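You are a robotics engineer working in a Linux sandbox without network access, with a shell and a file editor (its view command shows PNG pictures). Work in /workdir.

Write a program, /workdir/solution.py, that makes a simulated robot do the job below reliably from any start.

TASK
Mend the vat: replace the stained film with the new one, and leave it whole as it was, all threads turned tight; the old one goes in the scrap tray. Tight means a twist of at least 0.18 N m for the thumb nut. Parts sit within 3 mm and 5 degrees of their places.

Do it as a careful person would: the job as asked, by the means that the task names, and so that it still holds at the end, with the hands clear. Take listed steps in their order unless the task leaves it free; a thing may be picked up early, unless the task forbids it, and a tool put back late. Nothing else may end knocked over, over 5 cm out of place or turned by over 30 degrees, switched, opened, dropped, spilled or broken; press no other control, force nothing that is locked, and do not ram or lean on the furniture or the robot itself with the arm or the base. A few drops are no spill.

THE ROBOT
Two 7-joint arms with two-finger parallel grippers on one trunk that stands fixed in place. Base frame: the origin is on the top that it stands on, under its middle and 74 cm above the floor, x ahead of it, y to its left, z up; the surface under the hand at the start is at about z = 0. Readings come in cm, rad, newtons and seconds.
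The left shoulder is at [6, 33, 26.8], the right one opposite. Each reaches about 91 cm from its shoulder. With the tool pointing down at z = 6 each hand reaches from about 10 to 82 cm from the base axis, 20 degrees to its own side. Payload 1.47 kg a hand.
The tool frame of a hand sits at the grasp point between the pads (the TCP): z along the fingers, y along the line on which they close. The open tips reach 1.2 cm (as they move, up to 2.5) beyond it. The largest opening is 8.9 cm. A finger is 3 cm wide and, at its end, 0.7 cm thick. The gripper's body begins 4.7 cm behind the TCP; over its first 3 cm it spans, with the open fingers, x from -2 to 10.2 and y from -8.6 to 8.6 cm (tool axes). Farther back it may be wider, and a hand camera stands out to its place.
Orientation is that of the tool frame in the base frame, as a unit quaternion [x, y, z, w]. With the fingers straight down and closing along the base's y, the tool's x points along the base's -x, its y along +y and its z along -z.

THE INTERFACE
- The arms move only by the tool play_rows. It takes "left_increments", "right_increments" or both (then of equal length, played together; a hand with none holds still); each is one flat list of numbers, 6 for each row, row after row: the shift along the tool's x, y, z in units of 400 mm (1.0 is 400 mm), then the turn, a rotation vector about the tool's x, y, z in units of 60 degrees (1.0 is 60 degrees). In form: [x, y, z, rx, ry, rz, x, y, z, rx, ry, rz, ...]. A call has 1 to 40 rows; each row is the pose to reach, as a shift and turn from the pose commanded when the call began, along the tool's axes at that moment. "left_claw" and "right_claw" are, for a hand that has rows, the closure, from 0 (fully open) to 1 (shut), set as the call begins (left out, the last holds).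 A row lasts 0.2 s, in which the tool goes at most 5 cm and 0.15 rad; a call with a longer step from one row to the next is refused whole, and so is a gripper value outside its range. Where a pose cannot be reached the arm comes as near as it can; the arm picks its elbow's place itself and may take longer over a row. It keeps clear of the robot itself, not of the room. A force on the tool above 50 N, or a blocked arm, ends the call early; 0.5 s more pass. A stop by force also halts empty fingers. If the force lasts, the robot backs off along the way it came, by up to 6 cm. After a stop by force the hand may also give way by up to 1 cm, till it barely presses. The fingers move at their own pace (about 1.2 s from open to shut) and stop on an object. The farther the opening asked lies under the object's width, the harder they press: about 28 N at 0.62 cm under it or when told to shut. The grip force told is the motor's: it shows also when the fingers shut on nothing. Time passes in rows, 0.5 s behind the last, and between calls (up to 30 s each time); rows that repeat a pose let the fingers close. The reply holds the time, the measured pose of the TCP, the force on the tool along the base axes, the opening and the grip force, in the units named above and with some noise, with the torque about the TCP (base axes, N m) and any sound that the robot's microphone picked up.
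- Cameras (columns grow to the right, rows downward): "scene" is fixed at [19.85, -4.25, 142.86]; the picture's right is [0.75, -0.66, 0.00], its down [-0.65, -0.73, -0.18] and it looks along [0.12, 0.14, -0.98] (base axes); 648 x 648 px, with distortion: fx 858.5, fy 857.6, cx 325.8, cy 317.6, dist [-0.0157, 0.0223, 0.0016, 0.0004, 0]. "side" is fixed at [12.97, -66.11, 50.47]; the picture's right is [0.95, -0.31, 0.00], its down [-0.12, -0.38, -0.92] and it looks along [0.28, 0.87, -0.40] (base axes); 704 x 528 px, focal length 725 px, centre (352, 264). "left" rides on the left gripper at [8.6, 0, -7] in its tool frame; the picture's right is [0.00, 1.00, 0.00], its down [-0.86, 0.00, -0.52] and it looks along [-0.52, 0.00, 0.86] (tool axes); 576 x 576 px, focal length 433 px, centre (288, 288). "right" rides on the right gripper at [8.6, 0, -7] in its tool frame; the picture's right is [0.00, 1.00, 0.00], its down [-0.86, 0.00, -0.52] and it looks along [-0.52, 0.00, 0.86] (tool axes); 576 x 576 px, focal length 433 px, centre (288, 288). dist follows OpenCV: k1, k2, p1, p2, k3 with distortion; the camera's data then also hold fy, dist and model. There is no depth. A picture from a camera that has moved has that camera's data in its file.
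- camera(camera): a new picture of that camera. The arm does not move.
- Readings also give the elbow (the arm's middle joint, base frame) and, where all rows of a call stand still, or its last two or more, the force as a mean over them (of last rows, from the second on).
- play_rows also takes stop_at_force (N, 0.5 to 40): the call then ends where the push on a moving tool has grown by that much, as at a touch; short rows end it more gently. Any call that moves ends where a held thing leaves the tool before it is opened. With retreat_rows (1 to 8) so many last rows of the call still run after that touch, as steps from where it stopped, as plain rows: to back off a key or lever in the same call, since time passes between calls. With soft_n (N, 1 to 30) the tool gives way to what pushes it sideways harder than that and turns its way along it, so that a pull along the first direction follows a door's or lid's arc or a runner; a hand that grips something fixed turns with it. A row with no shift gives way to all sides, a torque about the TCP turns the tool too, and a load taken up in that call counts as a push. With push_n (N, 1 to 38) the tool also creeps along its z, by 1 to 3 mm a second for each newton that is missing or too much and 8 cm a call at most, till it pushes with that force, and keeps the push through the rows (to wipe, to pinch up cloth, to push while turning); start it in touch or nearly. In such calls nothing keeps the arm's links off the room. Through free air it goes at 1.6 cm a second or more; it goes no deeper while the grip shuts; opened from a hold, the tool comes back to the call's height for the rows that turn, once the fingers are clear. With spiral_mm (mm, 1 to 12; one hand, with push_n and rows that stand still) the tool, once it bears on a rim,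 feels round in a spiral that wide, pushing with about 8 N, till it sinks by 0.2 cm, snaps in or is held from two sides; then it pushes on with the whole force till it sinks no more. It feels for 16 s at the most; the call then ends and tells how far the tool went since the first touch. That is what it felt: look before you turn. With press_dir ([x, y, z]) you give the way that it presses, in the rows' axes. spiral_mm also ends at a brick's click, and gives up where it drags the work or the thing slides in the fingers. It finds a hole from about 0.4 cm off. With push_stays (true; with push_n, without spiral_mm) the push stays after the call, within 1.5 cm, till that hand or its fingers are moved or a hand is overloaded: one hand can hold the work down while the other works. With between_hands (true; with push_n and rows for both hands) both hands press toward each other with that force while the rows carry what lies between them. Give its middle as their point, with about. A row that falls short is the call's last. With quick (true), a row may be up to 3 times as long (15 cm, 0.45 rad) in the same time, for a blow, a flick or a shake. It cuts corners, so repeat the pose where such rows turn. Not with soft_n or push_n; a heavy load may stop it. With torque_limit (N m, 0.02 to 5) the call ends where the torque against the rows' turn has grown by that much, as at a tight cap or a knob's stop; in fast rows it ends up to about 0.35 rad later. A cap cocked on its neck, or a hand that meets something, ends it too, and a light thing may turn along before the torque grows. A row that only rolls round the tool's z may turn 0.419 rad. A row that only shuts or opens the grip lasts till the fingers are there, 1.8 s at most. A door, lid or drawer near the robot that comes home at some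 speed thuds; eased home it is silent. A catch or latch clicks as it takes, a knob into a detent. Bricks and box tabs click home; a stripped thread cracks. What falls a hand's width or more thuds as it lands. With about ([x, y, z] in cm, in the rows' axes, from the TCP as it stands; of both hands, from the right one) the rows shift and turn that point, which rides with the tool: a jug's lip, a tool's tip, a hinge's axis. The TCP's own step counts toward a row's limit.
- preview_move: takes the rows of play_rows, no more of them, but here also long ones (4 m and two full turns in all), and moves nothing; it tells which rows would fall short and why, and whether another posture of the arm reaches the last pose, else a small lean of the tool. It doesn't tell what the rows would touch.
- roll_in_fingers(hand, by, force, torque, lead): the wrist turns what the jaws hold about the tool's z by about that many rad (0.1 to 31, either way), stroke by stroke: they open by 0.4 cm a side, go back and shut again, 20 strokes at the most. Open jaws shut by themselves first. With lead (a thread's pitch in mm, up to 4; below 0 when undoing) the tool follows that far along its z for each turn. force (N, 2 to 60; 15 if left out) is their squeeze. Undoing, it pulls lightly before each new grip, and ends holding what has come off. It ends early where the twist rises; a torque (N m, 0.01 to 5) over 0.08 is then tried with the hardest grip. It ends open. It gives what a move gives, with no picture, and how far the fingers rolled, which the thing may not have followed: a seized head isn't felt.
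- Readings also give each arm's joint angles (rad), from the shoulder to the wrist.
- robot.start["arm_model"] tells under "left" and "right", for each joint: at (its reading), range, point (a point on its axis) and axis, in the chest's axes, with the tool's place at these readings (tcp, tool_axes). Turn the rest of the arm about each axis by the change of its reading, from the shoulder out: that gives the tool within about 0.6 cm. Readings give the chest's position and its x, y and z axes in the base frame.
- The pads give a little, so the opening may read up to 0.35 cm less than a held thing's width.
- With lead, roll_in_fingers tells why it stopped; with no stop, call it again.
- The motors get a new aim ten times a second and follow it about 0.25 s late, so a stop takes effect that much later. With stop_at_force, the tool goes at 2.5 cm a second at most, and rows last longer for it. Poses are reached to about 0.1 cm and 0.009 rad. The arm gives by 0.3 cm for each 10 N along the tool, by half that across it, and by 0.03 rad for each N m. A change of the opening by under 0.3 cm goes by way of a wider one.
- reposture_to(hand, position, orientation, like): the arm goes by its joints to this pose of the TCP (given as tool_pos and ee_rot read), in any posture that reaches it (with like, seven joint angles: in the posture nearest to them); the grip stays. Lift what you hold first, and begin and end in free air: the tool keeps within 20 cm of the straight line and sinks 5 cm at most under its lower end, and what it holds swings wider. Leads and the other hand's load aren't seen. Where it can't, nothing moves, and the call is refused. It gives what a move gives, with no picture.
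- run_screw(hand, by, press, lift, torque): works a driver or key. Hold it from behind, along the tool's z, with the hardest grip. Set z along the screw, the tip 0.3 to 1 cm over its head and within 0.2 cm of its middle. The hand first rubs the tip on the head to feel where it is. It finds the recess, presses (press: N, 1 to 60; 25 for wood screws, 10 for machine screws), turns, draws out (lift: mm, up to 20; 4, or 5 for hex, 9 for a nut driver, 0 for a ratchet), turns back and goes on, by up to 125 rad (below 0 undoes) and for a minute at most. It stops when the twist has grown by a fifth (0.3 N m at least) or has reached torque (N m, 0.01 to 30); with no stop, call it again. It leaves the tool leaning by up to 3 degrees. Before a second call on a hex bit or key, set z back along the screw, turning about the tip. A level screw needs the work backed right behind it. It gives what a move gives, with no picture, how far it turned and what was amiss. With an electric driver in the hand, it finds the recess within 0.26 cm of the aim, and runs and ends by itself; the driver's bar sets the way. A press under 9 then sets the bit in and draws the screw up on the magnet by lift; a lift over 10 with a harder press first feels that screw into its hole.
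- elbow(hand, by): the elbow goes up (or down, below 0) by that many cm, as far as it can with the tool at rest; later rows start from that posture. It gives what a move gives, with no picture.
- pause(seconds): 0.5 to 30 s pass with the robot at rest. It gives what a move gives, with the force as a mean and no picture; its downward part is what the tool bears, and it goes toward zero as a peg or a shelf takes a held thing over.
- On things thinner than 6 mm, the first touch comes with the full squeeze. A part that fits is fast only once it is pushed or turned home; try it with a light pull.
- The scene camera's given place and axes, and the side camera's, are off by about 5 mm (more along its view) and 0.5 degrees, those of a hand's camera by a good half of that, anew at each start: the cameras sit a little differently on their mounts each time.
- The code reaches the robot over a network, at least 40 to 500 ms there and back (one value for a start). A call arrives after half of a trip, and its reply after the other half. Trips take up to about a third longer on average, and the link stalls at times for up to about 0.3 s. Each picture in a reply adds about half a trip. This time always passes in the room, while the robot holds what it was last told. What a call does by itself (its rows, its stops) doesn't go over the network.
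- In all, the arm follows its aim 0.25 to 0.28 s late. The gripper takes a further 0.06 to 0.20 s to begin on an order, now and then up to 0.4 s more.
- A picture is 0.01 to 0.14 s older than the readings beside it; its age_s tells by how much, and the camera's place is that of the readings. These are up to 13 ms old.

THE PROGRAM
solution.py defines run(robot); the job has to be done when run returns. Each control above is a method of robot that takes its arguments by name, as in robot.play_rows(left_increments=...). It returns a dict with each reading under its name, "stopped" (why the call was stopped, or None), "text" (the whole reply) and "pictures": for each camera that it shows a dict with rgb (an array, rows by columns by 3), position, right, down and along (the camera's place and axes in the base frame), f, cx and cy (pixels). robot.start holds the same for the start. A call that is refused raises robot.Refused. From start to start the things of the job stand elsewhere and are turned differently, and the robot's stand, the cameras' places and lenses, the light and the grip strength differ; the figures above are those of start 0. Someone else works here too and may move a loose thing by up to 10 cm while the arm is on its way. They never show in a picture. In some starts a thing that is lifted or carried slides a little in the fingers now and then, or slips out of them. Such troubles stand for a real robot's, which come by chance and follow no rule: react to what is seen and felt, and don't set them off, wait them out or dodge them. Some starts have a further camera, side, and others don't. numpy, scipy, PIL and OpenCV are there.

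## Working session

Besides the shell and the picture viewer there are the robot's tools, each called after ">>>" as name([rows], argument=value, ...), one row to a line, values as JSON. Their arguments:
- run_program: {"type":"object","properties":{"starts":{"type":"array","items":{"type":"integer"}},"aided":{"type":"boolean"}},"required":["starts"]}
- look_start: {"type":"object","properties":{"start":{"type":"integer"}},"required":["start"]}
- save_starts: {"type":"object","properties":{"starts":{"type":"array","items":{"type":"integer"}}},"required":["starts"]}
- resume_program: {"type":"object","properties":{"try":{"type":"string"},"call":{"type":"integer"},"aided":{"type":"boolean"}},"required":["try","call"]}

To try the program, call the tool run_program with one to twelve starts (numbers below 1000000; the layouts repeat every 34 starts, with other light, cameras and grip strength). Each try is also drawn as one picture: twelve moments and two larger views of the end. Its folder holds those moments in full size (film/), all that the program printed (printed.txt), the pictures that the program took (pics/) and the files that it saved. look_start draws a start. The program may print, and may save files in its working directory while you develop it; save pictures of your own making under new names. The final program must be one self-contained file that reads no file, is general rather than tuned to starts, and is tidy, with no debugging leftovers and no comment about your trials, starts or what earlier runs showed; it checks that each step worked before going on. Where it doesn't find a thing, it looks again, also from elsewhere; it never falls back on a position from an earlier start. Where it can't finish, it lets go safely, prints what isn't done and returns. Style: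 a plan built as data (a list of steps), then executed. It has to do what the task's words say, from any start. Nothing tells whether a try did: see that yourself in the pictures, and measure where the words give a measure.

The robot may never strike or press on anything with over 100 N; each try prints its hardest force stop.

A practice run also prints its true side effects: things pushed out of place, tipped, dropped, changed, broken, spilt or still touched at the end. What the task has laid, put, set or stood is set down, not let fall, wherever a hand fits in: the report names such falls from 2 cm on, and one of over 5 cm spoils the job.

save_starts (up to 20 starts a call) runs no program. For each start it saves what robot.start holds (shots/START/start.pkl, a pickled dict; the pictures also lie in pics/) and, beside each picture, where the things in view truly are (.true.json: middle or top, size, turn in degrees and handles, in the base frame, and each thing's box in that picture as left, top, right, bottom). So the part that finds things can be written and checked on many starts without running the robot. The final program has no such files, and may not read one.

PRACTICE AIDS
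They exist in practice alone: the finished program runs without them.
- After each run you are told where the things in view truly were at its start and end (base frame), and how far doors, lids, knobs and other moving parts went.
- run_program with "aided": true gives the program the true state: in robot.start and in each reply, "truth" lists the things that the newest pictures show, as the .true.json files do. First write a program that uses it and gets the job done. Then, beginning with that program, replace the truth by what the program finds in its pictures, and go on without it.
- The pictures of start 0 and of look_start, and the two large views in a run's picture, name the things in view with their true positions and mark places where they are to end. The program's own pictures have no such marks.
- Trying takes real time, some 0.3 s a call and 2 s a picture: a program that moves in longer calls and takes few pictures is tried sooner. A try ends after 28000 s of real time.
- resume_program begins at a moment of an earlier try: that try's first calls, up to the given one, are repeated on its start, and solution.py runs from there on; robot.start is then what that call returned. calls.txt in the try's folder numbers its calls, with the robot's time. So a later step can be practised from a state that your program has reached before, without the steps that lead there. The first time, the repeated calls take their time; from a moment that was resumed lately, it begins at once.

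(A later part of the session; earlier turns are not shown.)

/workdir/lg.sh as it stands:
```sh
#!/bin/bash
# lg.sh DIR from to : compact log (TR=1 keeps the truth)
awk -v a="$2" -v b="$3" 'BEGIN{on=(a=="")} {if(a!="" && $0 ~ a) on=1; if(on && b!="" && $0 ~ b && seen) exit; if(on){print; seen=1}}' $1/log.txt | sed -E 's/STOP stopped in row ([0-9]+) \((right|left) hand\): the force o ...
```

```bash
cd /workdir; cat > ls.sh <<'E'
#!/bin/bash
# ls.sh DIR from [n] : log with only the nuts' truth, no forces
TR=1 W=400 ./lg.sh $1 "$2" "$4" | sed -E 's/(foot|seal|wall|tray|stained|new) [-0-9][^;]*;? ?//g; s/ T \[[^]]*\]//; s/ J \[[^]]*\]//' | cut -c1-${W:-170} | head -${3:-60}
E
chmod +x ls.sh; ./ls.sh runs/024_start1 "STEP drop" 42; echo; ./ls.sh runs/024_start0 "STEP stand" 90
```

```text
STEP drop
290.8 r play8 claw=0.55 p [35.99,1.1,13.69] psi 45.03 tilt 0.1 F [-0.4,0.1,-0.7] op 4.05/0
[pic 20 right] nut 36.0 1.0 0.0 y27; nut 32.9 -18.1 0.0 y-121; 
sight first nut <36.07 1.07 0.00 y45.0 t0.0> m0.87 n122 c0.88
search <36.10 1.10 0.10 y0.0 t0.0> m0.90 n117 c0.88
292.8 r play2  p [36.21,1.06,10.76] psi 44.92 tilt 0.1 F [0.6,0.1,0.2] op 4.05/0
296.0 r play12 force=4.0 p [36.16,1.05,5.06] psi 44.92 tilt 0.1 F [0.1,0.2,0.0] op 4.05/0
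297.1 r play2  p [35.94,1.08,4.73] psi 45.03 tilt 0.1 F [0.2,-0.1,-0.4] op 4.05/0
298.2 r play2  p [36.18,1.1,4.63] psi 44.92 tilt 0.7 F [-1.6,0.0,0.5] op 4.05/0
299.3 r play2  p [36.11,0.99,4.74] psi 45.39 tilt 0.0 F [0.5,-0.7,0.4] op 4.05/0
300.4 r play2  p [35.98,1.09,4.71] psi 44.92 tilt 0.0 F [-1.0,-0.2,-0.2] op 4.05/0
301.5 r play2  p [36.08,1.0,4.7] psi 44.92 tilt 0.0 F [-0.7,0.5,0.0] op 4.05/0
303.0 r play1 claw=0.82 p [36.08,1.0,4.7] psi 44.92 tilt 0.1 F [-0.6,-0.2,1.2] op 2.68/25
304.5 r play4 force=9.0 p [36.17,1.01,6.29] psi 44.92 tilt 0.0 F [0.5,-0.1,-0.7] op 2.68/25
[pic 21 right] nut 36.1 1.0 1.6 y27; nut 32.9 -18.1 0.0 y-121; 
held first nut <36.14 1.05 1.57 y44.9 t0.2> m0.87 n138 c0.85 (0.01 -0.05 -0.00 | -0.02 -0.24 -0.00)
308.1 r play11  p [37.92,-13.99,11.41] psi 87.98 tilt 39.0 F [0.3,-0.3,-0.2] op 2.68/25
309.4 r play1 claw=0.49 p [37.92,-13.99,11.4] psi 87.98 tilt 39.0 F [-0.8,-0.1,-0.1] op 4.55/0
310.9 r play1 claw=0.89 p [37.92,-13.99,11.39] psi 87.98 tilt 39.0 F [-0.6,-0.3,0.4] op 0.88/0
312.2 r play1 claw=0.74 p [37.92,-13.99,11.39] psi 87.98 tilt 39.0 F [0.5,0.2,0.1] op 2.28/0
313.3 r play2 force=15.0 p [37.97,-13.98,11.97] psi 87.98 tilt 39.0 F [0.0,0.4,0.2] op 2.28/0
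316.3 r play10 claw=0.0 p [36.89,-11.81,25.73] psi 34.55 tilt 26.2 F [-0.8,0.1,-0.1] op 8.90/0
[pic 22 right] nut 37.9 -26.4 -0.5 y40 t93; nut 33.6 -18.8 -0.8 y-139 t76; 
sight first nut <37.95 -11.01 0.00 y87.7 t0.0> m0.00 n107 c0.00
search <35.39 -18.48 0.68 y-170.7 t75.4> m0.93 n99 c0.67
320.2 r play7 claw=0.0 p [22.83,-2.54,25.61] psi 61.05 tilt 14.1 F [0.0,-0.2,-1.3] op 8.90/0
[pic 23 right] nut 37.9 -26.4 -0.5 y40 t93; nut 33.6 -18.8 -0.8 y-139 t76; 
sight foot <20.98 -6.05 -0.00 y56.0 t0.0> m0.83 n1270 c0.78
search <20.98 -6.05 -0.00 y56.0 t0.0> m0.83 n1270 c0.78
STEP stand
stand up <35.39 -18.48 0.68 y-170.7 t75.4> [75.409,114.94,173.357,inf]
preview right hand would fall short: row 6,7,8,9,10 (row 6: joint 2,4 at its end (1 is at the shoulder); short by 1.7 cm and 0.07 rad; no clear posture reaches the last p
preview right hand would fall short: row 7,8,9,10,11 (row 7: joint 4 at its end (1 is at the shoulder); short by 2.4 cm and 0.105 rad; no clear posture reaches the last p
preview right hand would fall short: row 9,10,11,12,13 (row 9: joint 4 at its end (1 is at the shoulder); short by 0.7 cm and 0.017 rad; no clear posture reaches the last
preview right hand would fall short: row 10,11,12,13 (row 10: joint 4 at its end (1 is at the shoulder); short by 2.0 cm and 0.052 rad; no clear posture reaches the last 
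TROUBLE there is no clear way for the right hand
323.9 r play1 claw=0.0 p [22.85,-2.54,25.62] psi 61.05 tilt 14.1 F [-0.7,0.8,0.8] op 8.90/0
324.8 r play1 force=15.0 p [22.85,-2.54,25.62] psi 61.05 tilt 14.1 F [-0.1,-0.7,0.3] op 8.90/0
stand up <35.39 -18.48 0.68 y-170.7 t75.4> [76.474,116.006,173.453,inf]
preview right hand would fall short: row 6,7,8,9,10 (row 6: joint 2,4 at its end (1 is at the shoulder); short by 1.7 cm and 0.07 rad; no clear posture reaches the last p
preview right hand would fall short: row 7,8,9,10,11 (row 7: joint 4 at its end (1 is at the shoulder); short by 2.4 cm and 0.105 rad; no clear posture reaches the last p
preview right hand would fall short: row 9,10,11,12,13 (row 9: joint 4 at its end (1 is at the shoulder); short by 0.7 cm and 0.017 rad; no clear posture reaches the last

STEP stand
stand up <42.29 26.05 0.68 y-139.2 t75.4> [60.794,41.001,83.531,inf]
346.5 l play11 claw=0.55 p [40.14,24.17,11.95] psi 40.60 tilt 0.1 F [-1.1,-0.9,0.2] op 4.02/0
[pic 24 left] nut 40.9 25.0 -1.0 y138 t76; nut 18.9 9.0 0.0 y-116; 
sight first nut <42.24 26.09 0.68 y-138.8 t75.4> m0.84 n162 c0.69
search <42.26 26.13 0.78 y-139.3 t75.4> m0.92 n162 c0.69
349.6 l play2  p [40.12,24.16,9.07] psi 40.60 tilt 0.3 F [-0.2,-0.4,-0.1] op 4.02/0
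352.7 l play12 force=4.0 p [40.35,24.29,3.44] psi 40.86 tilt 0.1 F [0.0,-0.7,0.9] op 4.02/0
353.8 l play2  p [40.07,24.27,3.1] psi 40.86 tilt 0.1 F [0.6,-0.1,0.3] op 4.02/0
354.9 l play2  p [40.13,24.35,3.1] psi 40.86 tilt 0.1 F [0.5,0.3,0.5] op 4.02/0
356.4 l play1 claw=0.82 p [40.13,24.35,3.11] psi 40.86 tilt 0.1 F [0.2,0.8,1.5] op 2.62/25
358.0 l play4 force=9.0 p [40.16,24.3,4.58] psi 40.86 tilt 0.1 F [0.0,-0.1,0.2] op 2.62/25
[pic 25 left] nut 40.9 24.9 0.4 y137 t76; nut 18.9 9.0 0.0 y-116; 
held first nut <42.22 26.03 2.23 y-139.0 t75.9> m0.91 n146 c0.73 (-0.12 0.03 0.00 | 0.02 0.46 -0.00)
362.3 l play15  p [32.96,8.03,7.14] psi -45.03 tilt 0.2 F [-0.8,0.0,1.0] op 2.62/25
[pic 26 left] nut 33.6 7.4 3.0 y52 t76; nut 18.9 9.0 0.0 y-116; 
held first nut <34.91 6.15 4.79 y135.9 t76.1> m0.88 n141 c0.69 (0.02 -0.10 0.00 | -0.05 0.16 0.00)
364.9 l play7 force=4.0 p [33.05,7.88,3.83] psi -45.03 tilt 1.0 F [0.3,-0.4,-0.8] op 2.62/25
367.3 l play14 force=2.0 p [33.06,7.84,3.16] psi -45.18 tilt 1.1 F [-0.3,0.6,-0.1] op 2.62/26 TOUCH r9
368.6 l play1 claw=0.55 p [33.06,7.84,3.15] psi -45.18 tilt 1.1 F [0.2,0.8,-0.5] op 3.99/0
370.1 l play4  p [33.09,7.87,12.34] psi -45.18 tilt 0.9 F [-0.2,-0.6,-0.7] op 3.99/0
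[pic 27 left] nut 33.7 7.2 -1.0 y52 t76; nut 18.9 9.0 0.0 y-116; 
sight first nut <35.05 5.99 0.68 y135.0 t75.4> m0.92 n162 c0.69
search <35.08 5.97 0.78 y135.1 t75.4> m0.93 n162 c0.68
stand up <35.05 5.99 0.68 y135.0 t75.4> [38.457,40.077,82.24,inf]
preview left hand would fall short: row 8 (row 8: the arm would meet the robot's body; short by 2.1 cm and 0.017 rad; another posture of the arm reaches the last pose)
preview left hand would fall short: row 6,7,8,9 (row 6: joint 4 at its end (1 is at the shoulder); short by 1.5 cm and 0.087 rad; another posture of the arm reaches the l
preview left hand would fall short: row 6,7,8,9 (row 6: joint 4 at its end (1 is at the shoulder); short by 1.3 cm and 0.07 rad; another posture of the arm reaches the la
preview left hand would fall short: row 10 (row 10: the arm would meet the robot's body; short by 2.4 cm and 0.0 rad; another posture of the arm reaches the last pose)
TROUBLE there is no clear way for the left hand
374.7 l play1 claw=0.41 p [33.08,7.87,12.33] psi -45.03 tilt 0.6 F [0.4,-0.4,0.0] op 5.33/0
375.6 l play1 force=15.0 p [33.08,7.86,12.33] psi -45.03 tilt 0.6 F [1.3,0.2,0.3] op 5.33/0
stand up <35.05 5.99 0.68 y135.0 t75.4> [39.537,40.279,82.284,inf]
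preview left hand would fall short: row 8 (row 8: the arm would meet the robot's body; short by 2.0 cm and 0.017 rad; another posture of the arm reaches the last pose)
preview left hand would fall short: row 6,7,8,9 (row 6: the arm would meet the robot's body; short by 1.6 cm and 0.105 rad; another posture of the arm reaches the last po
preview left hand would fall short: row 6,7,8,9 (row 6: joint 4 at its end (1 is at the shoulder); short by 1.7 cm and 0.105 rad; another posture of the arm reaches the l
preview left hand would fall short: row 10 (row 10: the arm would meet the robot's body; short by 2.3 cm and 0.0 rad; another posture of the arm reaches the last pose)
TROUBLE there is no clear way for the left hand
378.3 l play1 claw=0.26 p [33.08,7.86,12.33] psi -45.03 tilt 0.6 F [-0.3,0.2,-0.2] op 6.58/0
379.2 l play1 force=15.0 p [33.08,7.87,12.33] psi -45.03 tilt 0.6 F [-0.1,-0.2,0.2] op 6.58/0
stand up <35.05 5.99 0.68 y135.0 t75.4> [40.617,40.482,82.329,inf]
381.0 l play3 claw=0.55 p [33.03,7.94,11.96] psi -45.13 tilt 0.5 F [-0.3,0.1,-0.6] op 4.00/0
[pic 28 left] nut 33.7 7.2 -1.0 y52 t76; nut 18.9 9.0 0.0 y-116; 
sight first nut <35.04 6.00 0.68 y135.2 t75.4> m0.95 n162 c0.68
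search <35.06 5.97 0.78 y135.1 t75.4> m0.93 n162 c0.68
384.3 l play2  p [33.1,7.99,8.91] psi -45.03 tilt 0.3 F [0.5,-0.7,-0.2] op 4.00/0
387.4 l play12 force=4.0 p [33.16,7.81,3.28] psi -44.67 tilt 0.4 F [-0.5,1.1,0.0] op 4.00/0
388.5 l play2  p [32.98,8.02,3.05] psi -44.56 tilt 0.2 F [0.8,0.8,-0.1] op 4.00/0
389.6 l play2  p [33.04,7.95,3.03] psi -45.13 tilt 0.3 F [-0.2,-0.2,0.3] op 4.00/0
391.1 l play1 claw=0.82 p [33.13,8.04,3.04] psi -45.13 tilt 0.3 F [0.6,0.2,0.1] op 2.64/24
392.6 l play4 force=9.0 p [33.08,7.96,4.54] psi -45.13 tilt 0.3 F [-0.1,-0.1,-0.4] op 2.64/24
[pic 29 left] nut 33.8 7.2 0.4 y51 t75; nut 18.9 9.0 0.0 y-116; 
held first nut <35.10 6.06 2.18 y134.1 t75.8> m0.89 n141 c0.73 (-0.04 -0.08 0.00 | -0.05 0.38 0.00)
394.8 l play4  p [32.93,7.93,7.03] psi -45.03 tilt 0.3 F [0.0,0.5,0.0] op 2.64/25
[pic 30 left] nut 33.7 7.2 3.0 y51 t75; nut 18.9 9.0 0.0 y-116; 
held first nut <34.94 6.07 4.68 y135.9 t75.0> m0.86 n141 c0.69 (-0.02 -0.03 -0.01 | 0.01 -0.63 -0.00)
397.2 l play7 force=4.0 p [32.95,7.91,3.74] psi -45.03 tilt 0.4 F [0.1,0.0,-0.1] op 2.64/25
399.6 l play13 force=2.0 p [33.06,7.96,3.02] psi -45.13 tilt 0.4 F [-0.1,-0.3,-0.6] op 2.64/24 TOUCH r9
400.9 l play1 claw=0.55 p [32.99,7.88,3.01] psi -45.03 tilt 0.4 F [-0.3,-1.0,0.1] op 4.00/0
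402.4 l play4  p [33.05,7.9,11.99] psi -45.03 tilt 0.4 F [0.3,0.4,0.0] op 4.00/0
[pic 31 left] nut 33.7 7.1 -1.0 y51 t76; nut 18.9 9.0 0.0 y-116; 
sight first nut <35.03 5.90 0.68 y134.3 t75.4> m0.88 n162 c0.69
search <35.06 5.87 0.78 y134.4 t75.4> m0.89 n162 c0.68
stand up <35.03 5.90 0.68 y134.3 t75.4> [40.313,40.475,82.331,inf]
preview left hand would fall short: row 8 (row 8: the arm would meet the robot's body; short by 2.2 cm and 0.017 rad; another posture of the arm reaches the last pose)
preview left hand would fall short: row 6,7,8,9 (row 6: joint 4 at its end (1 is at the shoulder); short by 1.7 cm and 0.105 rad; another posture of the arm reaches the l
preview left hand would fall short: row 6,7,8,9 (row 6: joint 4 at its end (1 is at the shoulder); short by 1.4 cm and 0.087 rad; another posture of the arm reaches the l
preview left hand would fall short: row 10 (row 10: the arm would meet the robot's body; short by 2.3 cm and 0.0 rad; another posture of the arm reaches the last pose)
TROUBLE there is no clear way for the left hand
407.9 l play1 claw=0.4 p [33.05,7.91,12.09] psi -45.03 tilt 0.4 F [0.4,0.2,0.6] op 5.32/0
408.8 l play1 force=15.0 p [33.05,7.91,12.09] psi -45.03 tilt 0.4 F [0.3,-0.1,0.4] op 5.32/0
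stand up <35.03 5.90 0.68 y134.3 t75.4> [41.395,40.687,82.375,inf]
410.8 l play3 claw=0.55 p [33.09,7.92,11.98] psi -45.54 tilt 0.2 F [0.2,-0.9,0.0] op 4.00/0
[pic 32 left] nut 33.7 7.1 -1.0 y51 t76; nut 18.9 9.0 0.0 y-116; 
sight first nut <35.04 5.89 0.68 y134.5 t75.4> m0.92 n163 c0.68
search <35.07 5.86 0.78 y134.6 t75.4> m0.90 n163 c0.68
415.1 l play2  p [33.09,7.74,9.07] psi -45.39 tilt 0.3 F [0.0,0.5,0.4] op 4.00/0
418.2 l play12 force=4.0 p [32.9,8.07,3.24] psi -45.54 tilt 0.4 F [0.3,0.3,-0.5] op 4.00/0
419.4 l play2  p [33.12,7.86,3.03] psi -45.54 tilt 0.4 F [0.9,0.0,-0.6] op 4.00/0
420.9 l play1 claw=0.82 p [33.13,7.85,3.04] psi -45.54 tilt 0.3 F [1.0,-0.5,0.7] op 2.63/24
422.4 l play4 force=9.0 p [33.14,7.85,4.55] psi -45.54 tilt 0.3 F [0.0,0.5,0.1] op 2.63/26
[pic 33 left] nut 33.8 7.1 0.5 y51 t75; nut 18.9 9.0 0.0 y-116; 
held first nut <35.13 5.97 2.19 y134.0 t74.1> m0.84 n141 c0.69 (-0.06 -0.10 -0.01 | -0.04 -1.09 0.00)
424.6 l play4  p [32.88,7.94,6.98] psi -44.92 tilt 1.1 F [0.0,0.2,-0.1] op 2.63/25
[pic 34 left] nut 33.6 7.2 2.9 y51 t77; nut 18.9 9.0 0.0 y-116; 
held first nut <34.89 6.04 4.69 y135.9 t76.4> m0.88 n141 c0.71 (-0.02 0.02 -0.00 | 0.02 1.07 -0.00)
427.1 l play7 force=4.0 p [33.04,7.84,3.73] psi -44.92 tilt 0.3 F [0.9,-0.4,-0.3] op 2.63/25
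429.4 l play13 force=2.0 p [33.05,7.79,3.05] psi -44.92 tilt 0.4 F [-0.5,0.1,0.8] op 2.63/25 TOUCH r8
430.7 l play1 claw=0.55 p [33.04,7.8,3.04] psi -44.92 tilt 0.4 F [-0.2,-1.0,0.2] op 3.98/0
432.2 l play4  p [32.99,7.77,12.24] psi -44.92 tilt 0.3 F [-0.7,0.5,0.4] op 3.98/0
```

```bash
cd /workdir && W=200 ./ls.sh runs/024_start2 "STEP stand" 400 | grep -vE "play2 |play1 claw|force=15|force=4|^ *search" | head -60; echo;  W=260 ./ls.sh runs/024_start9 "STEP stand" 400 | grep -E "STEP|TROUBLE|stand up|preview|^\[pic" | head -44
```

```text
STEP stand
stand up <46.54 -18.11 0.68 y-127.5 t75.4> [7.866,40.632,82.699,inf]
333.9 r play9 claw=0.55 p [40.05,-26.58,9.22] psi 52.31 tilt 45.3 F [1.1,0.1,-0.4] op 3.99/0
[pic 24 right] nut 45.5 -19.4 -0.8 y-39 t76; nut 34.0 -29.0 0.0 y86; 
sight first nut <46.50 -18.01 0.68 y-126.4 t75.4> m0.88 n148 c0.90
343.0 r play4 force=9.0 p [43.75,-21.5,4.43] psi 53.39 tilt 45.1 F [-0.3,0.1,0.2] op 2.61/25
[pic 25 right] nut 45.3 -19.4 0.8 y-40 t75; nut 34.0 -29.0 0.0 y86; 
held first nut <46.29 -18.04 2.18 y-126.3 t75.0> m0.90 n137 c0.98 (-0.02 -0.03 -0.02 | -0.09 -0.21 0.00)
348.0 r play20  p [43.86,-27.78,8.83] psi -44.92 tilt 29.9 F [-0.5,-0.2,-0.4] op 2.61/24
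[pic 26 right] nut 43.1 -27.1 4.1 y-142 t1; nut 34.0 -29.0 0.0 y86; 
held first nut <43.11 -27.05 4.09 y135.1 t0.1> m0.93 n140 c0.96 (0.02 0.05 0.00 | -0.03 0.07 0.00)
352.4 r play13 force=2.0 p [43.8,-27.7,4.74] psi -45.18 tilt 30.0 F [-0.1,0.0,1.0] op 2.61/25 TOUCH r8
354.9 r play4  p [46.8,-30.88,12.55] psi -45.19 tilt 29.9 F [0.2,0.2,-0.1] op 3.99/0
[pic 27 right] nut 43.1 -27.0 0.0 y-142; nut 34.0 -29.0 0.0 y86; 
sight first nut <43.07 -27.02 0.00 y135.0 t0.0> m0.93 n147 c0.90
STEP drop
359.4 r play10 claw=0.55 p [34.08,-28.9,13.7] psi 0.00 tilt 0.1 F [0.0,0.0,0.1] op 3.99/0
[pic 28 right] nut 43.1 -27.0 0.0 y-142; nut 34.0 -29.0 0.0 y86; 
sight second nut <34.01 -29.00 0.00 y0.0 t0.0> m0.85 n120 c0.87
367.7 r play4 force=9.0 p [34.11,-29.03,6.22] psi 0.00 tilt 0.5 F [-0.4,0.0,0.1] op 2.67/25
[pic 29 right] nut 43.1 -27.0 0.0 y-142; nut 34.1 -29.0 1.5 y86; 
held second nut <34.07 -29.08 1.50 y-0.0 t0.8> m0.79 n140 c0.83 (-0.04 0.02 -0.01 | -0.00 -0.66 -0.00)
372.0 r play17  p [31.07,-14.11,11.41] psi 94.71 tilt 19.9 F [0.3,-0.4,-0.4] op 2.67/25
379.5 r play10 claw=0.0 p [34.22,-9.86,25.26] psi 39.01 tilt 14.3 F [0.5,0.0,0.3] op 8.88/0
[pic 30 right] nut 43.1 -27.0 0.0 y-142; nut 29.7 -13.2 -0.8 y171 t76; 
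sight second nut <30.91 -12.56 -0.00 y94.8 t0.0> m0.87 n109 c0.18
382.5 r play5 claw=0.0 p [28.72,-14.84,24.42] psi 39.16 tilt 2.9 F [-0.3,0.5,-0.8] op 8.88/0
[pic 31 right] nut 43.1 -27.0 0.0 y-142; nut 29.7 -13.2 -0.8 y171 t76; 
sight foot <21.84 -20.07 0.00 y139.9 t0.0> m0.87 n1244 c0.99
STEP stand
stand up <31.26 -12.51 0.68 y-156.3 t75.4> [121.718,40.323,82.399,inf]
385.0 r play6 claw=0.55 p [28.62,-13.37,12.14] psi 23.90 tilt 0.3 F [0.2,0.1,0.3] op 3.98/0
[pic 32 right] nut 43.1 -27.0 0.0 y-142; nut 29.7 -13.2 -0.8 y171 t76; 
sight second nut <31.23 -12.49 0.68 y-155.8 t75.4> m0.90 n162 c0.72
395.7 r play4 force=9.0 p [28.76,-13.69,4.82] psi 24.37 tilt 0.1 F [-0.3,0.0,0.3] op 2.67/24
[pic 33 right] nut 43.1 -27.0 0.0 y-142; nut 29.8 -13.2 1.0 y170 t76; 
held second nut <31.24 -12.53 2.47 y-156.0 t75.8> m0.90 n160 c0.74 (-0.07 -0.03 -0.01 | -0.01 0.42 0.00)
398.5 r play9  p [38.11,1.03,6.89] psi 44.67 tilt 0.6 F [-0.2,0.5,-0.2] op 2.67/25
[pic 34 right] nut 43.1 -27.0 0.0 y-142; nut 38.9 1.8 3.0 y-169 t75; 
held second nut <39.97 2.95 4.52 y-136.2 t75.6> m0.90 n148 c0.72 (-0.04 -0.02 -0.01 | 0.01 0.35 -0.00)
402.8 r play12 force=2.0 p [38.13,1.09,3.11] psi 45.18 tilt 0.9 F [-0.6,-0.1,0.6] op 2.67/24 TOUCH r8
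405.4 r play4  p [38.45,1.1,12.05] psi 45.18 tilt 0.9 F [0.0,0.5,-0.4] op 3.98/0
[pic 35 right] nut 43.1 -27.0 0.0 y-142; nut 38.9 1.8 -0.8 y-168 t76; 
sight second nut <40.05 3.01 0.68 y-135.0 t75.4> m0.83 n163 c0.69
stand up <40.05 3.01 0.68 y-135.0 t75.4> [7.3,40.06,82.141,inf]
410.6 r play9 claw=0.55 p [32.32,-4.56,9.19] psi 44.75 tilt 45.1 F [-0.3,-0.4,-0.4] op 3.98/0
[pic 36 right] nut 43.1 -27.0 0.0 y-142; nut 38.9 1.8 -0.8 y-168 t76; 
sight second nut <40.07 3.06 0.68 y-134.9 t75.4> m0.90 n148 c0.91
421.8 r play4 force=9.0 p [37.1,0.01,4.38] psi 45.18 tilt 45.1 F [-0.1,0.1,-0.8] op 2.66/25
[pic 37 right] nut 43.1 -27.0 0.0 y-142; nut 39.0 1.9 0.6 y-168 t76; 
held second nut <40.12 3.06 2.11 y-134.6 t75.3> m0.92 n152 c0.98 (-0.03 -0.01 -0.01 | -0.05 0.16 0.00)
426.4 r play16  p [31.02,1.97,8.78] psi 0.08 tilt 30.3 F [-0.3,0.0,0.5] op 2.66/25
[pic 38 right] nut 43.1 -27.0 0.0 y-142; nut 29.9 2.0 4.0 y171 t1; 
held second nut <29.95 2.00 4.03 y-179.9 t0.5> m0.93 n152 c0.87 (0.05 -0.01 0.00 | -0.06 0.46 0.00)
430.9 r play14 force=2.0 p [31.13,1.92,4.76] psi -0.44 tilt 30.9 F [1.2,-0.2,1.2] op 2.66/24 TOUCH r8
433.4 r play4  p [35.73,1.99,12.58] psi -0.44 tilt 30.9 F [-0.1,0.4,-0.5] op 3.98/0
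[pic 39 right] nut 43.1 -27.0 0.0 y-142; nut 30.0 1.9 0.0 y170; 
sight second nut <29.94 1.91 0.00 y-180.0 t0.0> m0.94 n148 c0.91
STEP drop
TROUBLE no hand can take the first nut to its place

STEP stand
stand up <34.21 -1.42 0.68 y72.6 t75.4> [8.673,40.567,83.134,inf]
[pic 24 right] nut 34.8 0.1 -1.0 y-43 t76; nut 14.0 -9.0 0.0 y-26; 
[pic 25 right] nut 34.8 0.1 0.6 y-43 t76; nut 14.0 -9.0 0.0 y-26; 
[pic 26 right] nut 17.0 15.0 3.9 y-62; nut 14.0 -9.0 0.0 y-26; 
[pic 27 right] nut 17.0 15.1 0.0 y-62; nut 14.0 -9.0 0.0 y-26; 
STEP drop
[pic 28 right] nut 17.0 15.1 0.0 y-62; nut 14.0 -9.0 0.0 y-26; 
[pic 29 right] nut 17.0 15.1 0.0 y-62; nut 13.9 -9.1 1.6 y-27; 
[pic 30 right] nut 17.0 15.1 0.0 y-62; nut 39.7 -15.7 -1.1 y13 t77; 
[pic 31 right] nut 17.0 15.1 0.0 y-62; nut 39.7 -15.7 -1.1 y13 t77; 
STEP stand
[pic 32 right] nut 17.0 15.1 0.0 y-62; nut 39.7 -15.7 -1.1 y13 t77; 
TROUBLE the second nut has moved
[pic 33 right] nut 17.0 15.1 0.0 y-62; nut 39.7 -15.7 -1.1 y13 t77; 
stand up <40.43 -17.14 0.78 y115.9 t75.4> [22.439,50.22,94.125,inf]
[pic 34 right] nut 17.0 15.1 0.0 y-62; nut 39.7 -15.7 -1.1 y13 t77; 
[pic 35 right] nut 17.0 15.1 0.0 y-62; nut 39.7 -16.0 0.5 y11 t75; 
[pic 36 right] nut 17.0 15.1 0.0 y-62; nut 45.1 -13.9 3.6 y-138 t2; 
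[pic 37 right] nut 17.0 15.1 0.0 y-62; nut 45.1 -14.0 0.0 y-138; 
STEP drop
[pic 38 right] nut 17.0 15.1 0.0 y-62; nut 45.1 -14.0 0.0 y-138; 
preview right hand would fall short: row 2,3 (row 2: the arm would meet the other arm; short by 2.0 cm and 0.0 rad; another posture of the arm reaches the last pose)
TROUBLE the first nut is out of the right hand's reach
preview right hand would fall short: row 10,11,12,13,14,15,16,17 (row 10: joint 6,7 at its end (1 is at the shoulder); short by 2.6 cm and 0.105 rad; another posture of the arm reaches the last pose)
preview right hand would fall short: row 7,8,9,10,11,12,13,14,15,16,17 (row 7: joint 6,7 at its end (1 is at the shoulder); short by 0.8 cm and 0.035 rad; another posture of the arm reaches the last pose)
preview right hand would fall short: row 5,6,7,8,9,10,11,12,13,14,15,16,17 (row 5: joint 6,7 at its end (1 is at the shoulder); short by 0.7 cm and 0.035 rad; another posture of the arm reaches the last pose)
TROUBLE there is no clear way for the right hand
[pic 39 right] nut 17.0 15.1 0.0 y-62; nut 45.1 -14.0 0.0 y-138; 
preview right hand would fall short: row 2,3 (row 2: the arm would meet the other arm; short by 2.8 cm and 0.0 rad; another posture of the arm reaches the last pose)
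TROUBLE the first nut is out of the right hand's reach
[pic 40 right] nut 17.0 15.1 0.0 y-62; nut 45.1 -14.0 0.0 y-138; 
preview right hand would fall short: row 2,3 (row 2: the arm would meet the other arm; short by 2.0 cm and 0.0 rad; another posture of the arm reaches the last pose)
TROUBLE the first nut is out of the right hand's reach
[pic 41 left] nut 17.0 15.1 0.0 y-62; nut 45.1 -14.0 0.0 y-138; 
[pic 42 left] nut 17.0 15.1 0.0 y-62; nut 45.1 -14.0 0.0 y-138; 
[pic 43 left] nut 17.0 15.1 0.0 y-62; nut 45.1 -14.0 0.0 y-138; 
[pic 44 left] nut 17.0 15.1 0.0 y-62; nut 45.1 -14.0 0.0 y-138; 
[pic 45 left] nut 17.0 15.1 0.0 y-62; nut 45.1 -14.0 0.0 y-138; 
[pic 46 left] nut 17.0 15.1 0.0 y-62; nut 45.1 -14.0 0.0 y-138; 
[pic 47 left] nut 16.9 15.2 1.6 y-62; nut 45.1 -14.0 0.0 y-138; 
[pic 48 left] nut 24.6 -4.2 0.0 y-58 t76; nut 45.1 -14.0 0.0 y-138; 
[pic 49 left] nut 24.6 -4.2 0.0 y-58 t76; nut 45.1 -14.0 0.0 y-138; 
STEP stand
```

```bash
cd /workdir && ls && wc -l src/*.py && cat mk.sh lg.sh ls.sh ed.py
```

```text
__pycache__
dbg.py
dev.py
e1.py
e10.py
e11.py
e12.py
e13.py
e14.py
e2.py
e3.py
e4.py
e5.py
e6.py
e7.py
e8.py
e9.py
ed.py
fake.py
lg.sh
lib0.py
ls.sh
mk.sh
mont.py
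p1.py
p2.py
p3.py
p4.py
p5.py
p6.py
pics
runs
shots
solution.py
src
src_020
start0
summ.py
t1.py
t10.py
t11.py
t12.py
t13.py
t14.py
t15.py
t16.py
t2.py
t3.py
t4.py
t5.py
t6.py
t7.py
t8.py
t9.py
v
   94 src/a_head.py
  213 src/b_shapes.py
  296 src/c_vision.py
  114 src/d_room.py
  195 src/e_motion.py
  172 src/f_planning.py
  747 src/g_job.py
 1831 total
#!/bin/bash
# ./mk.sh            -> final build ; ./mk.sh dbg.py [eN.py] -> development build
python3 - "$@" <<'P'
import glob,sys
parts=[open(f).read().strip('\n') for f in sorted(glob.glob('/workdir/src/[a-z]_*.py'))+['/workdir/'+a for a in sys.argv[1:]]]
open('/workdir/solution.py','w').write('\n\n\n'.join(parts)+'\n')
P
python3 -m py_compile /workdir/solution.py
#!/bin/bash
# lg.sh DIR from to : compact log (TR=1 keeps the truth)
awk -v a="$2" -v b="$3" 'BEGIN{on=(a=="")} {if(a!="" && $0 ~ a) on=1; if(on && b!="" && $0 ~ b && seen) exit; if(on){print; seen=1}}' $1/log.txt | sed -E 's/STOP stopped in row ([0-9]+) \((right|left) hand\): the force on the tool changed.*/TOUCH r\1/; s/ +$//; s/^ +//; s/, /,/g' | if [ -z "$TR" ]; then sed -E 's/^(\[pic [0-9]+ [a-z]+\]).*/\1/'; else cat; fi | cut -c1-${W:-230}
#!/bin/bash
# ls.sh DIR from [n] : log with only the nuts' truth, no forces
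TR=1 W=400 ./lg.sh $1 "$2" "$4" | sed -E 's/(foot|seal|wall|tray|stained|new) [-0-9][^;]*;? ?//g; s/ T \[[^]]*\]//; s/ J \[[^]]*\]//' | cut -c1-${W:-170} | head -${3:-60}
import os,re
os.chdir('/workdir')
def sub(f,a,b,n=1):
    f=f if '.' in f else [os.path.join('src',x) for x in os.listdir('src') if x.startswith(f+'_')][0]
    s=open(f).read(); assert s.count(a)>=1,(f,a); open(f,'w').write(s.replace(a,b) if n==0 else s.replace(a,b,n))
def meth(f,name,new):
    """replace a function or method (up to the next def/class/comment at the same or lower indent)"""
    f=[os.path.join('src',x) for x in os.listdir('src') if x.startswith(f+'_')][0]
    s=open(f).read(); m=re.search(r'^( *)def %s\('%name,s,re.M); assert m,name
    e=re.compile(r'\n+(?= {0,%d}[^ \n])'%len(m.group(1))).search(s,m.end()); end=e.start() if e else len(s.rstrip('\n'))
    new=new.strip('\n')
    open(f,'w').write(s[:m.start()]+new+s[end:] if new else s[:m.start()]+s[e.end():])
```

```bash
cd /workdir && cat src/a_head.py src/b_shapes.py
```

```text
"""Mend the resin vat: swap the stained film for the new one and screw the vat together again.

Lengths are in cm, angles in rad, forces in N and torques in N m, all in the base frame
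unless a name says otherwise. Poses are 4 x 4 matrices.
"""
import itertools
import re
from collections import namedtuple

import cv2
import numpy as np
from scipy import ndimage
from scipy.spatial.transform import Rotation


# ---------------------------------------------------------------- poses

UP = np.array([0.0, 0.0, 1.0])


def pose(position=(0, 0, 0), turn=(0, 0, 0)):
    """The pose with this position and this rotation vector."""
    T = np.eye(4)
    T[:3, :3] = Rotation.from_rotvec(turn).as_matrix()
    T[:3, 3] = position
    return T


def flat(x, y, z, yaw):
    return pose((x, y, z), (0, 0, yaw))


def inverse(T):
    return np.linalg.inv(T)


def apply(T, points):
    return np.asarray(points, float) @ T[:3, :3].T + T[:3, 3]


def shifted(T, shift):
    return pose(shift) @ T


def raised(T, dz):
    return shifted(T, (0, 0, dz))


def backed(T, distance):
    """The pose drawn back along its own z."""
    return T @ pose(-distance * UP)


def at_height(T, z):
    return raised(T, z - T[2, 3])


def turn_of(T):
    return Rotation.from_matrix(T[:3, :3]).as_rotvec()


def yaw_of(T):
    return float(np.arctan2(T[1, 0], T[0, 0]))


def tilt_of(T):
    return float(np.arccos(np.clip(T[2, 2], -1, 1)))


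def fallen(T):
    return tilt_of(T) > 0.8


def levelled(T):
    return flat(*T[:3, 3], yaw_of(T))


def wrap(angle, period=2 * np.pi):
    return (angle + period / 2) % period - period / 2


def heading(angle):
    return np.array([np.cos(angle), np.sin(angle), 0.0])


def bearing(vector):
    return float(np.arctan2(vector[1], vector[0]))


def pointing_down(position, side, pitch=0.0):
    """A tool pose with the fingers down and the hand camera toward the bearing `side`."""
    return flat(*position, side) @ pose(turn=(np.pi, 0, 0)) @ pose(turn=(0, pitch, 0))


# ---------------------------------------------------------------- the shapes of the things

STUD_X, STUD_RADIUS, TIP_RADIUS, THREAD_TOP, STUD_TOP = 9.0, 0.3, 0.24, 4.2, 5.0
EAR_END, EAR_HALF, LAYER, HOLE_RADIUS = 10.3, 1.5, 0.9, 0.36
WINDOW, BEVEL = (6.5, 3.8), (0.015, 0.04)
SLEEVE_RADIUS, KNOB_RADIUS, KNOB_FOOT, NUT_HEIGHT = 0.7, 1.3, 2.3, 3.5
NUT_SEAT, THREAD_PITCH = 3.6, 0.1
TRAY_HALF, TRAY_HEIGHT, TRAY_FLOOR, TRAY_RIM = (13.0, 7.5), 2.6, 0.4, 0.6
HALF_TURN = flat(0, 0, 0, np.pi)
KNOB_MIDDLE, KNOB_RIBS = (KNOB_FOOT + NUT_HEIGHT) / 2, 0.06


def box(low, high):
    low, high = np.minimum(low, high), np.maximum(low, high)
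    return np.concatenate([(low + high) / 2, (high - low) / 2])


MEMBRANE = box((-WINDOW[0], -WINDOW[1], 0), (*WINDOW, 0.1))


def line(a, b, step=0.35, margin=0.2):
    """Points along a straight edge, each with the edge's direction."""
    a, b = np.array(a, float), np.array(b, float)
    length = np.linalg.norm(b - a)
    along = np.linspace(margin, length - margin, max(2, int(length / step)))
    direction = (b - a) / length
    return np.hstack([a + along[:, None] * direction, np.tile(direction, (len(along), 1))])


def circle(x, z, radius, count):
    a = np.linspace(0, 2 * np.pi, count, endpoint=False)
    zero = 0 * a
    return np.column_stack([x + radius * np.cos(a), radius * np.sin(a), z + zero, -np.sin(a), np.cos(a), zero])


def rectangle(hx, hy, z, margin=0.2):
    corners = [(hx, hy, z), (-hx, hy, z), (-hx, -hy, z), (hx, -hy, z)]
    return np.vstack([line(corners[i - 1], corners[i], margin=margin) for i in range(4)])


class Shape:
    """Edges to look for, boxes that hide what lies behind them, and skins: a colour with points that show it.
    `top` is the height of the face that shows best from above. Posts are upright round parts.
    `roughness` tells how far the real outline strays from the edges; `falls` are the poses it may fall into."""

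    def __init__(self, edges, boxes, skins, half, top, posts=(), roughness=0.0, falls=()):
        self.edges, self.boxes, self.skins = np.vstack(edges), np.vstack(boxes), skins
        self.half, self.top, self.posts = np.array(half), top, list(posts)
        self.roughness, self.falls = roughness, falls
        self.hull = self.edges[::4, :3]

    def bounds(self, margin):
        """A box round the whole shape."""
        return box(np.array([*-self.half, 0]) - margin, np.array([*self.half, self.top]) + margin)

    def outline(self, eye):
        """The edges, with the flanks of the round parts as they show from the point `eye`."""
        flanks = []
        for x, radius, low, high in self.posts:
            toward = eye[:2] - (x, 0)
            spread = np.arccos(min(1.0, radius / max(np.linalg.norm(toward), 1e-6)))
            for sign in (1, -1):
                foot = (x, 0, 0) + radius * heading(bearing(toward) + sign * spread)
                flanks.append(line(foot + low * UP, foot + high * UP, 0.12, 0.1))
        return np.vstack([self.edges] + flanks)


def frame_shape(colour, bar, height=LAYER, studs=False, opaque=False):
    """A rectangular frame with an ear at each end; its origin is under its middle."""
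    ix, iy = WINDOW
    ox, oy = ix + bar, iy + bar
    side, rim = BEVEL
    end, wide = EAR_END - side, EAR_HALF - side
    edges, posts = [], []
    boxes = [MEMBRANE] if opaque else []
    for z in (rim, height - rim):
        edges += [rectangle(ox - side, oy - side, z), rectangle(ix + side, iy + side, z)]
    for sx in (1, -1):
        boxes += [box((sx * ix, -oy, 0), (sx * ox, oy, height)), box((-ox, sx * iy, 0), (ox, sx * oy, height)),
                  box((sx * ix, -EAR_HALF, 0), (sx * EAR_END, EAR_HALF, LAYER))]
        for z in (rim, LAYER - rim):
            edges.append(line((sx * end, -wide, z), (sx * end, wide, z)))
            edges += [line((sx * ox, y, z), (sx * end, y, z)) for y in (wide, -wide)]
        edges += [line((sx * (ox - side), y, 0), (sx * (ox - side), y, height)) for y in (oy - side, side - oy)]
        if studs:
            edges.append(circle(sx * STUD_X, STUD_TOP, TIP_RADIUS, 12))
            posts += [(sx * STUD_X, STUD_RADIUS, LAYER, THREAD_TOP), (sx * STUD_X, TIP_RADIUS, THREAD_TOP, STUD_TOP)]
        else:
            edges.append(circle(sx * STUD_X, LAYER - rim, HOLE_RADIUS, 14))
    skins = [(colour, rectangle(ox - bar / 2, oy - bar / 2, height)[::2, :3])]
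    if studs:
        skins.append((colour, rectangle(ox, oy, height / 2)[::2, :3]))
    return Shape(edges, boxes, skins, (EAR_END, oy), height, posts)


def round_boxes(radius, low, high):
    """Boxes that fill most of an upright cylinder."""
    reaches = [radius * heading(angle)[:2] for angle in np.radians([12, 28, 45, 62, 78])]
    return [box((*-reach, low), (*reach, high)) for reach in reaches]


def nut_rest(tilt):
    """A nut that touches the table, its knob over the origin and its axis tilted this far toward +x."""
    rims = ((0, SLEEVE_RADIUS), (KNOB_FOOT, KNOB_RADIUS), (NUT_HEIGHT, KNOB_RADIUS))
    height = max((KNOB_MIDDLE - z) * np.cos(tilt) + radius * np.sin(tilt) for z, radius in rims)
    return backed(pose(height * UP, (0, tilt, 0)), KNOB_MIDDLE)


UPRIGHT, TIPPING, ON_HEAD = nut_rest(0), nut_rest(2.15), nut_rest(np.pi)
ON_SIDE = nut_rest(np.arctan2(KNOB_FOOT, KNOB_RADIUS - SLEEVE_RADIUS))


def nut_shape():
    """A brass sleeve under a black knob; its origin is the mouth of the sleeve."""
    edges = [circle(0, 0, SLEEVE_RADIUS, 36), circle(0, KNOB_FOOT, KNOB_RADIUS, 48),
             circle(0, NUT_HEIGHT, KNOB_RADIUS, 48)]
    boxes = round_boxes(SLEEVE_RADIUS, 0, KNOB_FOOT) + round_boxes(KNOB_RADIUS, KNOB_FOOT, NUT_HEIGHT)
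    rings = [("black", NUT_HEIGHT, 0.4), ("black", NUT_HEIGHT, 0.9), ("black", KNOB_FOOT, 1.05),
             ("black", KNOB_MIDDLE, KNOB_RADIUS - 0.05), ("brass", 0, 0.52),
             ("brass", 0.6, SLEEVE_RADIUS - 0.05), ("brass", 1.5, SLEEVE_RADIUS - 0.05)]
    skins = [(colour, circle(0, z, radius, 16)[:, :3]) for colour, z, radius in rings]
    posts = [(0, SLEEVE_RADIUS, 0, KNOB_FOOT), (0, KNOB_RADIUS, KNOB_FOOT, NUT_HEIGHT)]
    return Shape(edges, boxes, skins, (KNOB_RADIUS, KNOB_RADIUS), NUT_HEIGHT, posts, KNOB_RIBS, (ON_SIDE, ON_HEAD))


def tray_shape():
    hx, hy = TRAY_HALF
    rim = TRAY_HEIGHT - 0.2
    skins = [(colour, rectangle(hx + out, hy + out, rim, 1.5)[::2, :3])
             for colour, out in (("green", -0.3), ("grey", 0.4))]
    boxes = [box((-hx, -hy, 0), (hx, hy, TRAY_FLOOR))]
    for sign in (1, -1):
        boxes += [box((sign * hx, -hy, 0), (sign * (hx - TRAY_RIM), hy, rim)),
                  box((-hx, sign * hy, 0), (hx, sign * (hy - TRAY_RIM), rim))]
    return Shape([rectangle(hx, hy, rim, 1.5)], boxes, skins, TRAY_HALF, rim)


SHAPES = {
    "foot": frame_shape("black", 1.4, studs=True),
    "stained film": frame_shape("brown", 1.0, opaque=True),
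    "new film": frame_shape("blue", 1.0),
    "seal": frame_shape("red", 0.9),
    "wall": frame_shape("grey", 0.8, height=2.6),
    "first nut": nut_shape(),
    "second nut": nut_shape(),
    "tray": tray_shape(),
}
NUTS = ("first nut", "second nut")
SEATS = {
    "foot": np.zeros(3),
    "stained film": LAYER * UP,
    "new film": LAYER * UP,
    "seal": 2 * LAYER * UP,
    "wall": 3 * LAYER * UP,
    "first nut": np.array([STUD_X, 0, NUT_SEAT]),
    "second nut": np.array([-STUD_X, 0, NUT_SEAT]),
}


def pile_shape(names):
    """The shape of the foot with these parts, listed from the bottom up, in their seats."""
    frames = [name for name in names if name not in NUTS]
    edges, boxes, skins, posts = [], [], [], []
    for name in frames[::-1] + [name for name in names if name in NUTS]:
        shape, seat = SHAPES[name], SEATS[name]
        edges.append(shape.edges + (*seat, 0, 0, 0))
        boxes.append(shape.boxes + (*seat, 0, 0, 0))
        skins += [(colour, points + seat) for colour, points in shape.skins]
        posts += [(x + seat[0], radius, low + seat[2], high + seat[2]) for x, radius, low, high in shape.posts]
    return Shape(edges, boxes, skins, SHAPES["foot"].half, SEATS[frames[-1]][2] + SHAPES[frames[-1]].top, posts)


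def like_poses(name, T):
    """The poses in which the thing takes up the same place as at T."""
    count = 16 if name in NUTS else 2
    return [T @ flat(0, 0, 0, 2 * np.pi * i / count) for i in range(count)]


def lowest(name, T):
    """The height of the thing's lowest point at this pose."""
    return apply(T, SHAPES[name].hull)[:, 2].min()


def held_width(name):
    return 2 * KNOB_RADIUS if name in NUTS else SHAPES[name].half[1] - WINDOW[1]


def tip_reach(opening):
    """How far the finger tips lie beyond the TCP at this opening."""
    return float(np.interp(opening, [0, 1.8, 2.7, 4.0, 6.2, 8.9], [2.5, 2.54, 2.52, 2.42, 2.09, 1.25]))


def finger_boxes(opening):
    """Boxes round the fingers and their knuckles, in the tool frame."""
    tip, inner = tip_reach(opening), opening / 2 - 0.06
    sections = [(1.25, 0.9, -0.1, 1.0), (1.6, 0.9, 1.0, 4.2), (1.4, 1.5, 1.4, 4.2), (1.9, 2.0, 3.5, 5.2),
                (1.9, 3.0, 5.2, 8.0)]
    return np.array([box((-wide, side * inner, tip - near), (wide, side * (inner + thick), tip - far))
                     for side in (1, -1) for wide, thick, near, far in sections])


def corners(boxes):
    signs = np.array(list(itertools.product((-1, 1), repeat=3)))
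    return (boxes[:, None, :3] + signs * boxes[:, None, 3:]).reshape(-1, 3)


def hand_hull(opening):
    """Points on the outside of the fingers, the gripper's body and the camera, in the tool frame."""
    span = 6.5 + 0.24 * opening
    body = [(x, y, -4.7) for x in (-2, 2) for y in np.linspace(-span, span, 7)]
    camera = [(x, y, -4.7) for x in (4, 6, 8, 10.2) for y in (-2.2, 0, 2.2)]
    wrist = np.vstack([circle(0, -11.0, 7.0, 16), circle(0, -24.0, 5.0, 8)])[:, :3]
    return np.vstack([corners(finger_boxes(opening)), body, camera, wrist])
```

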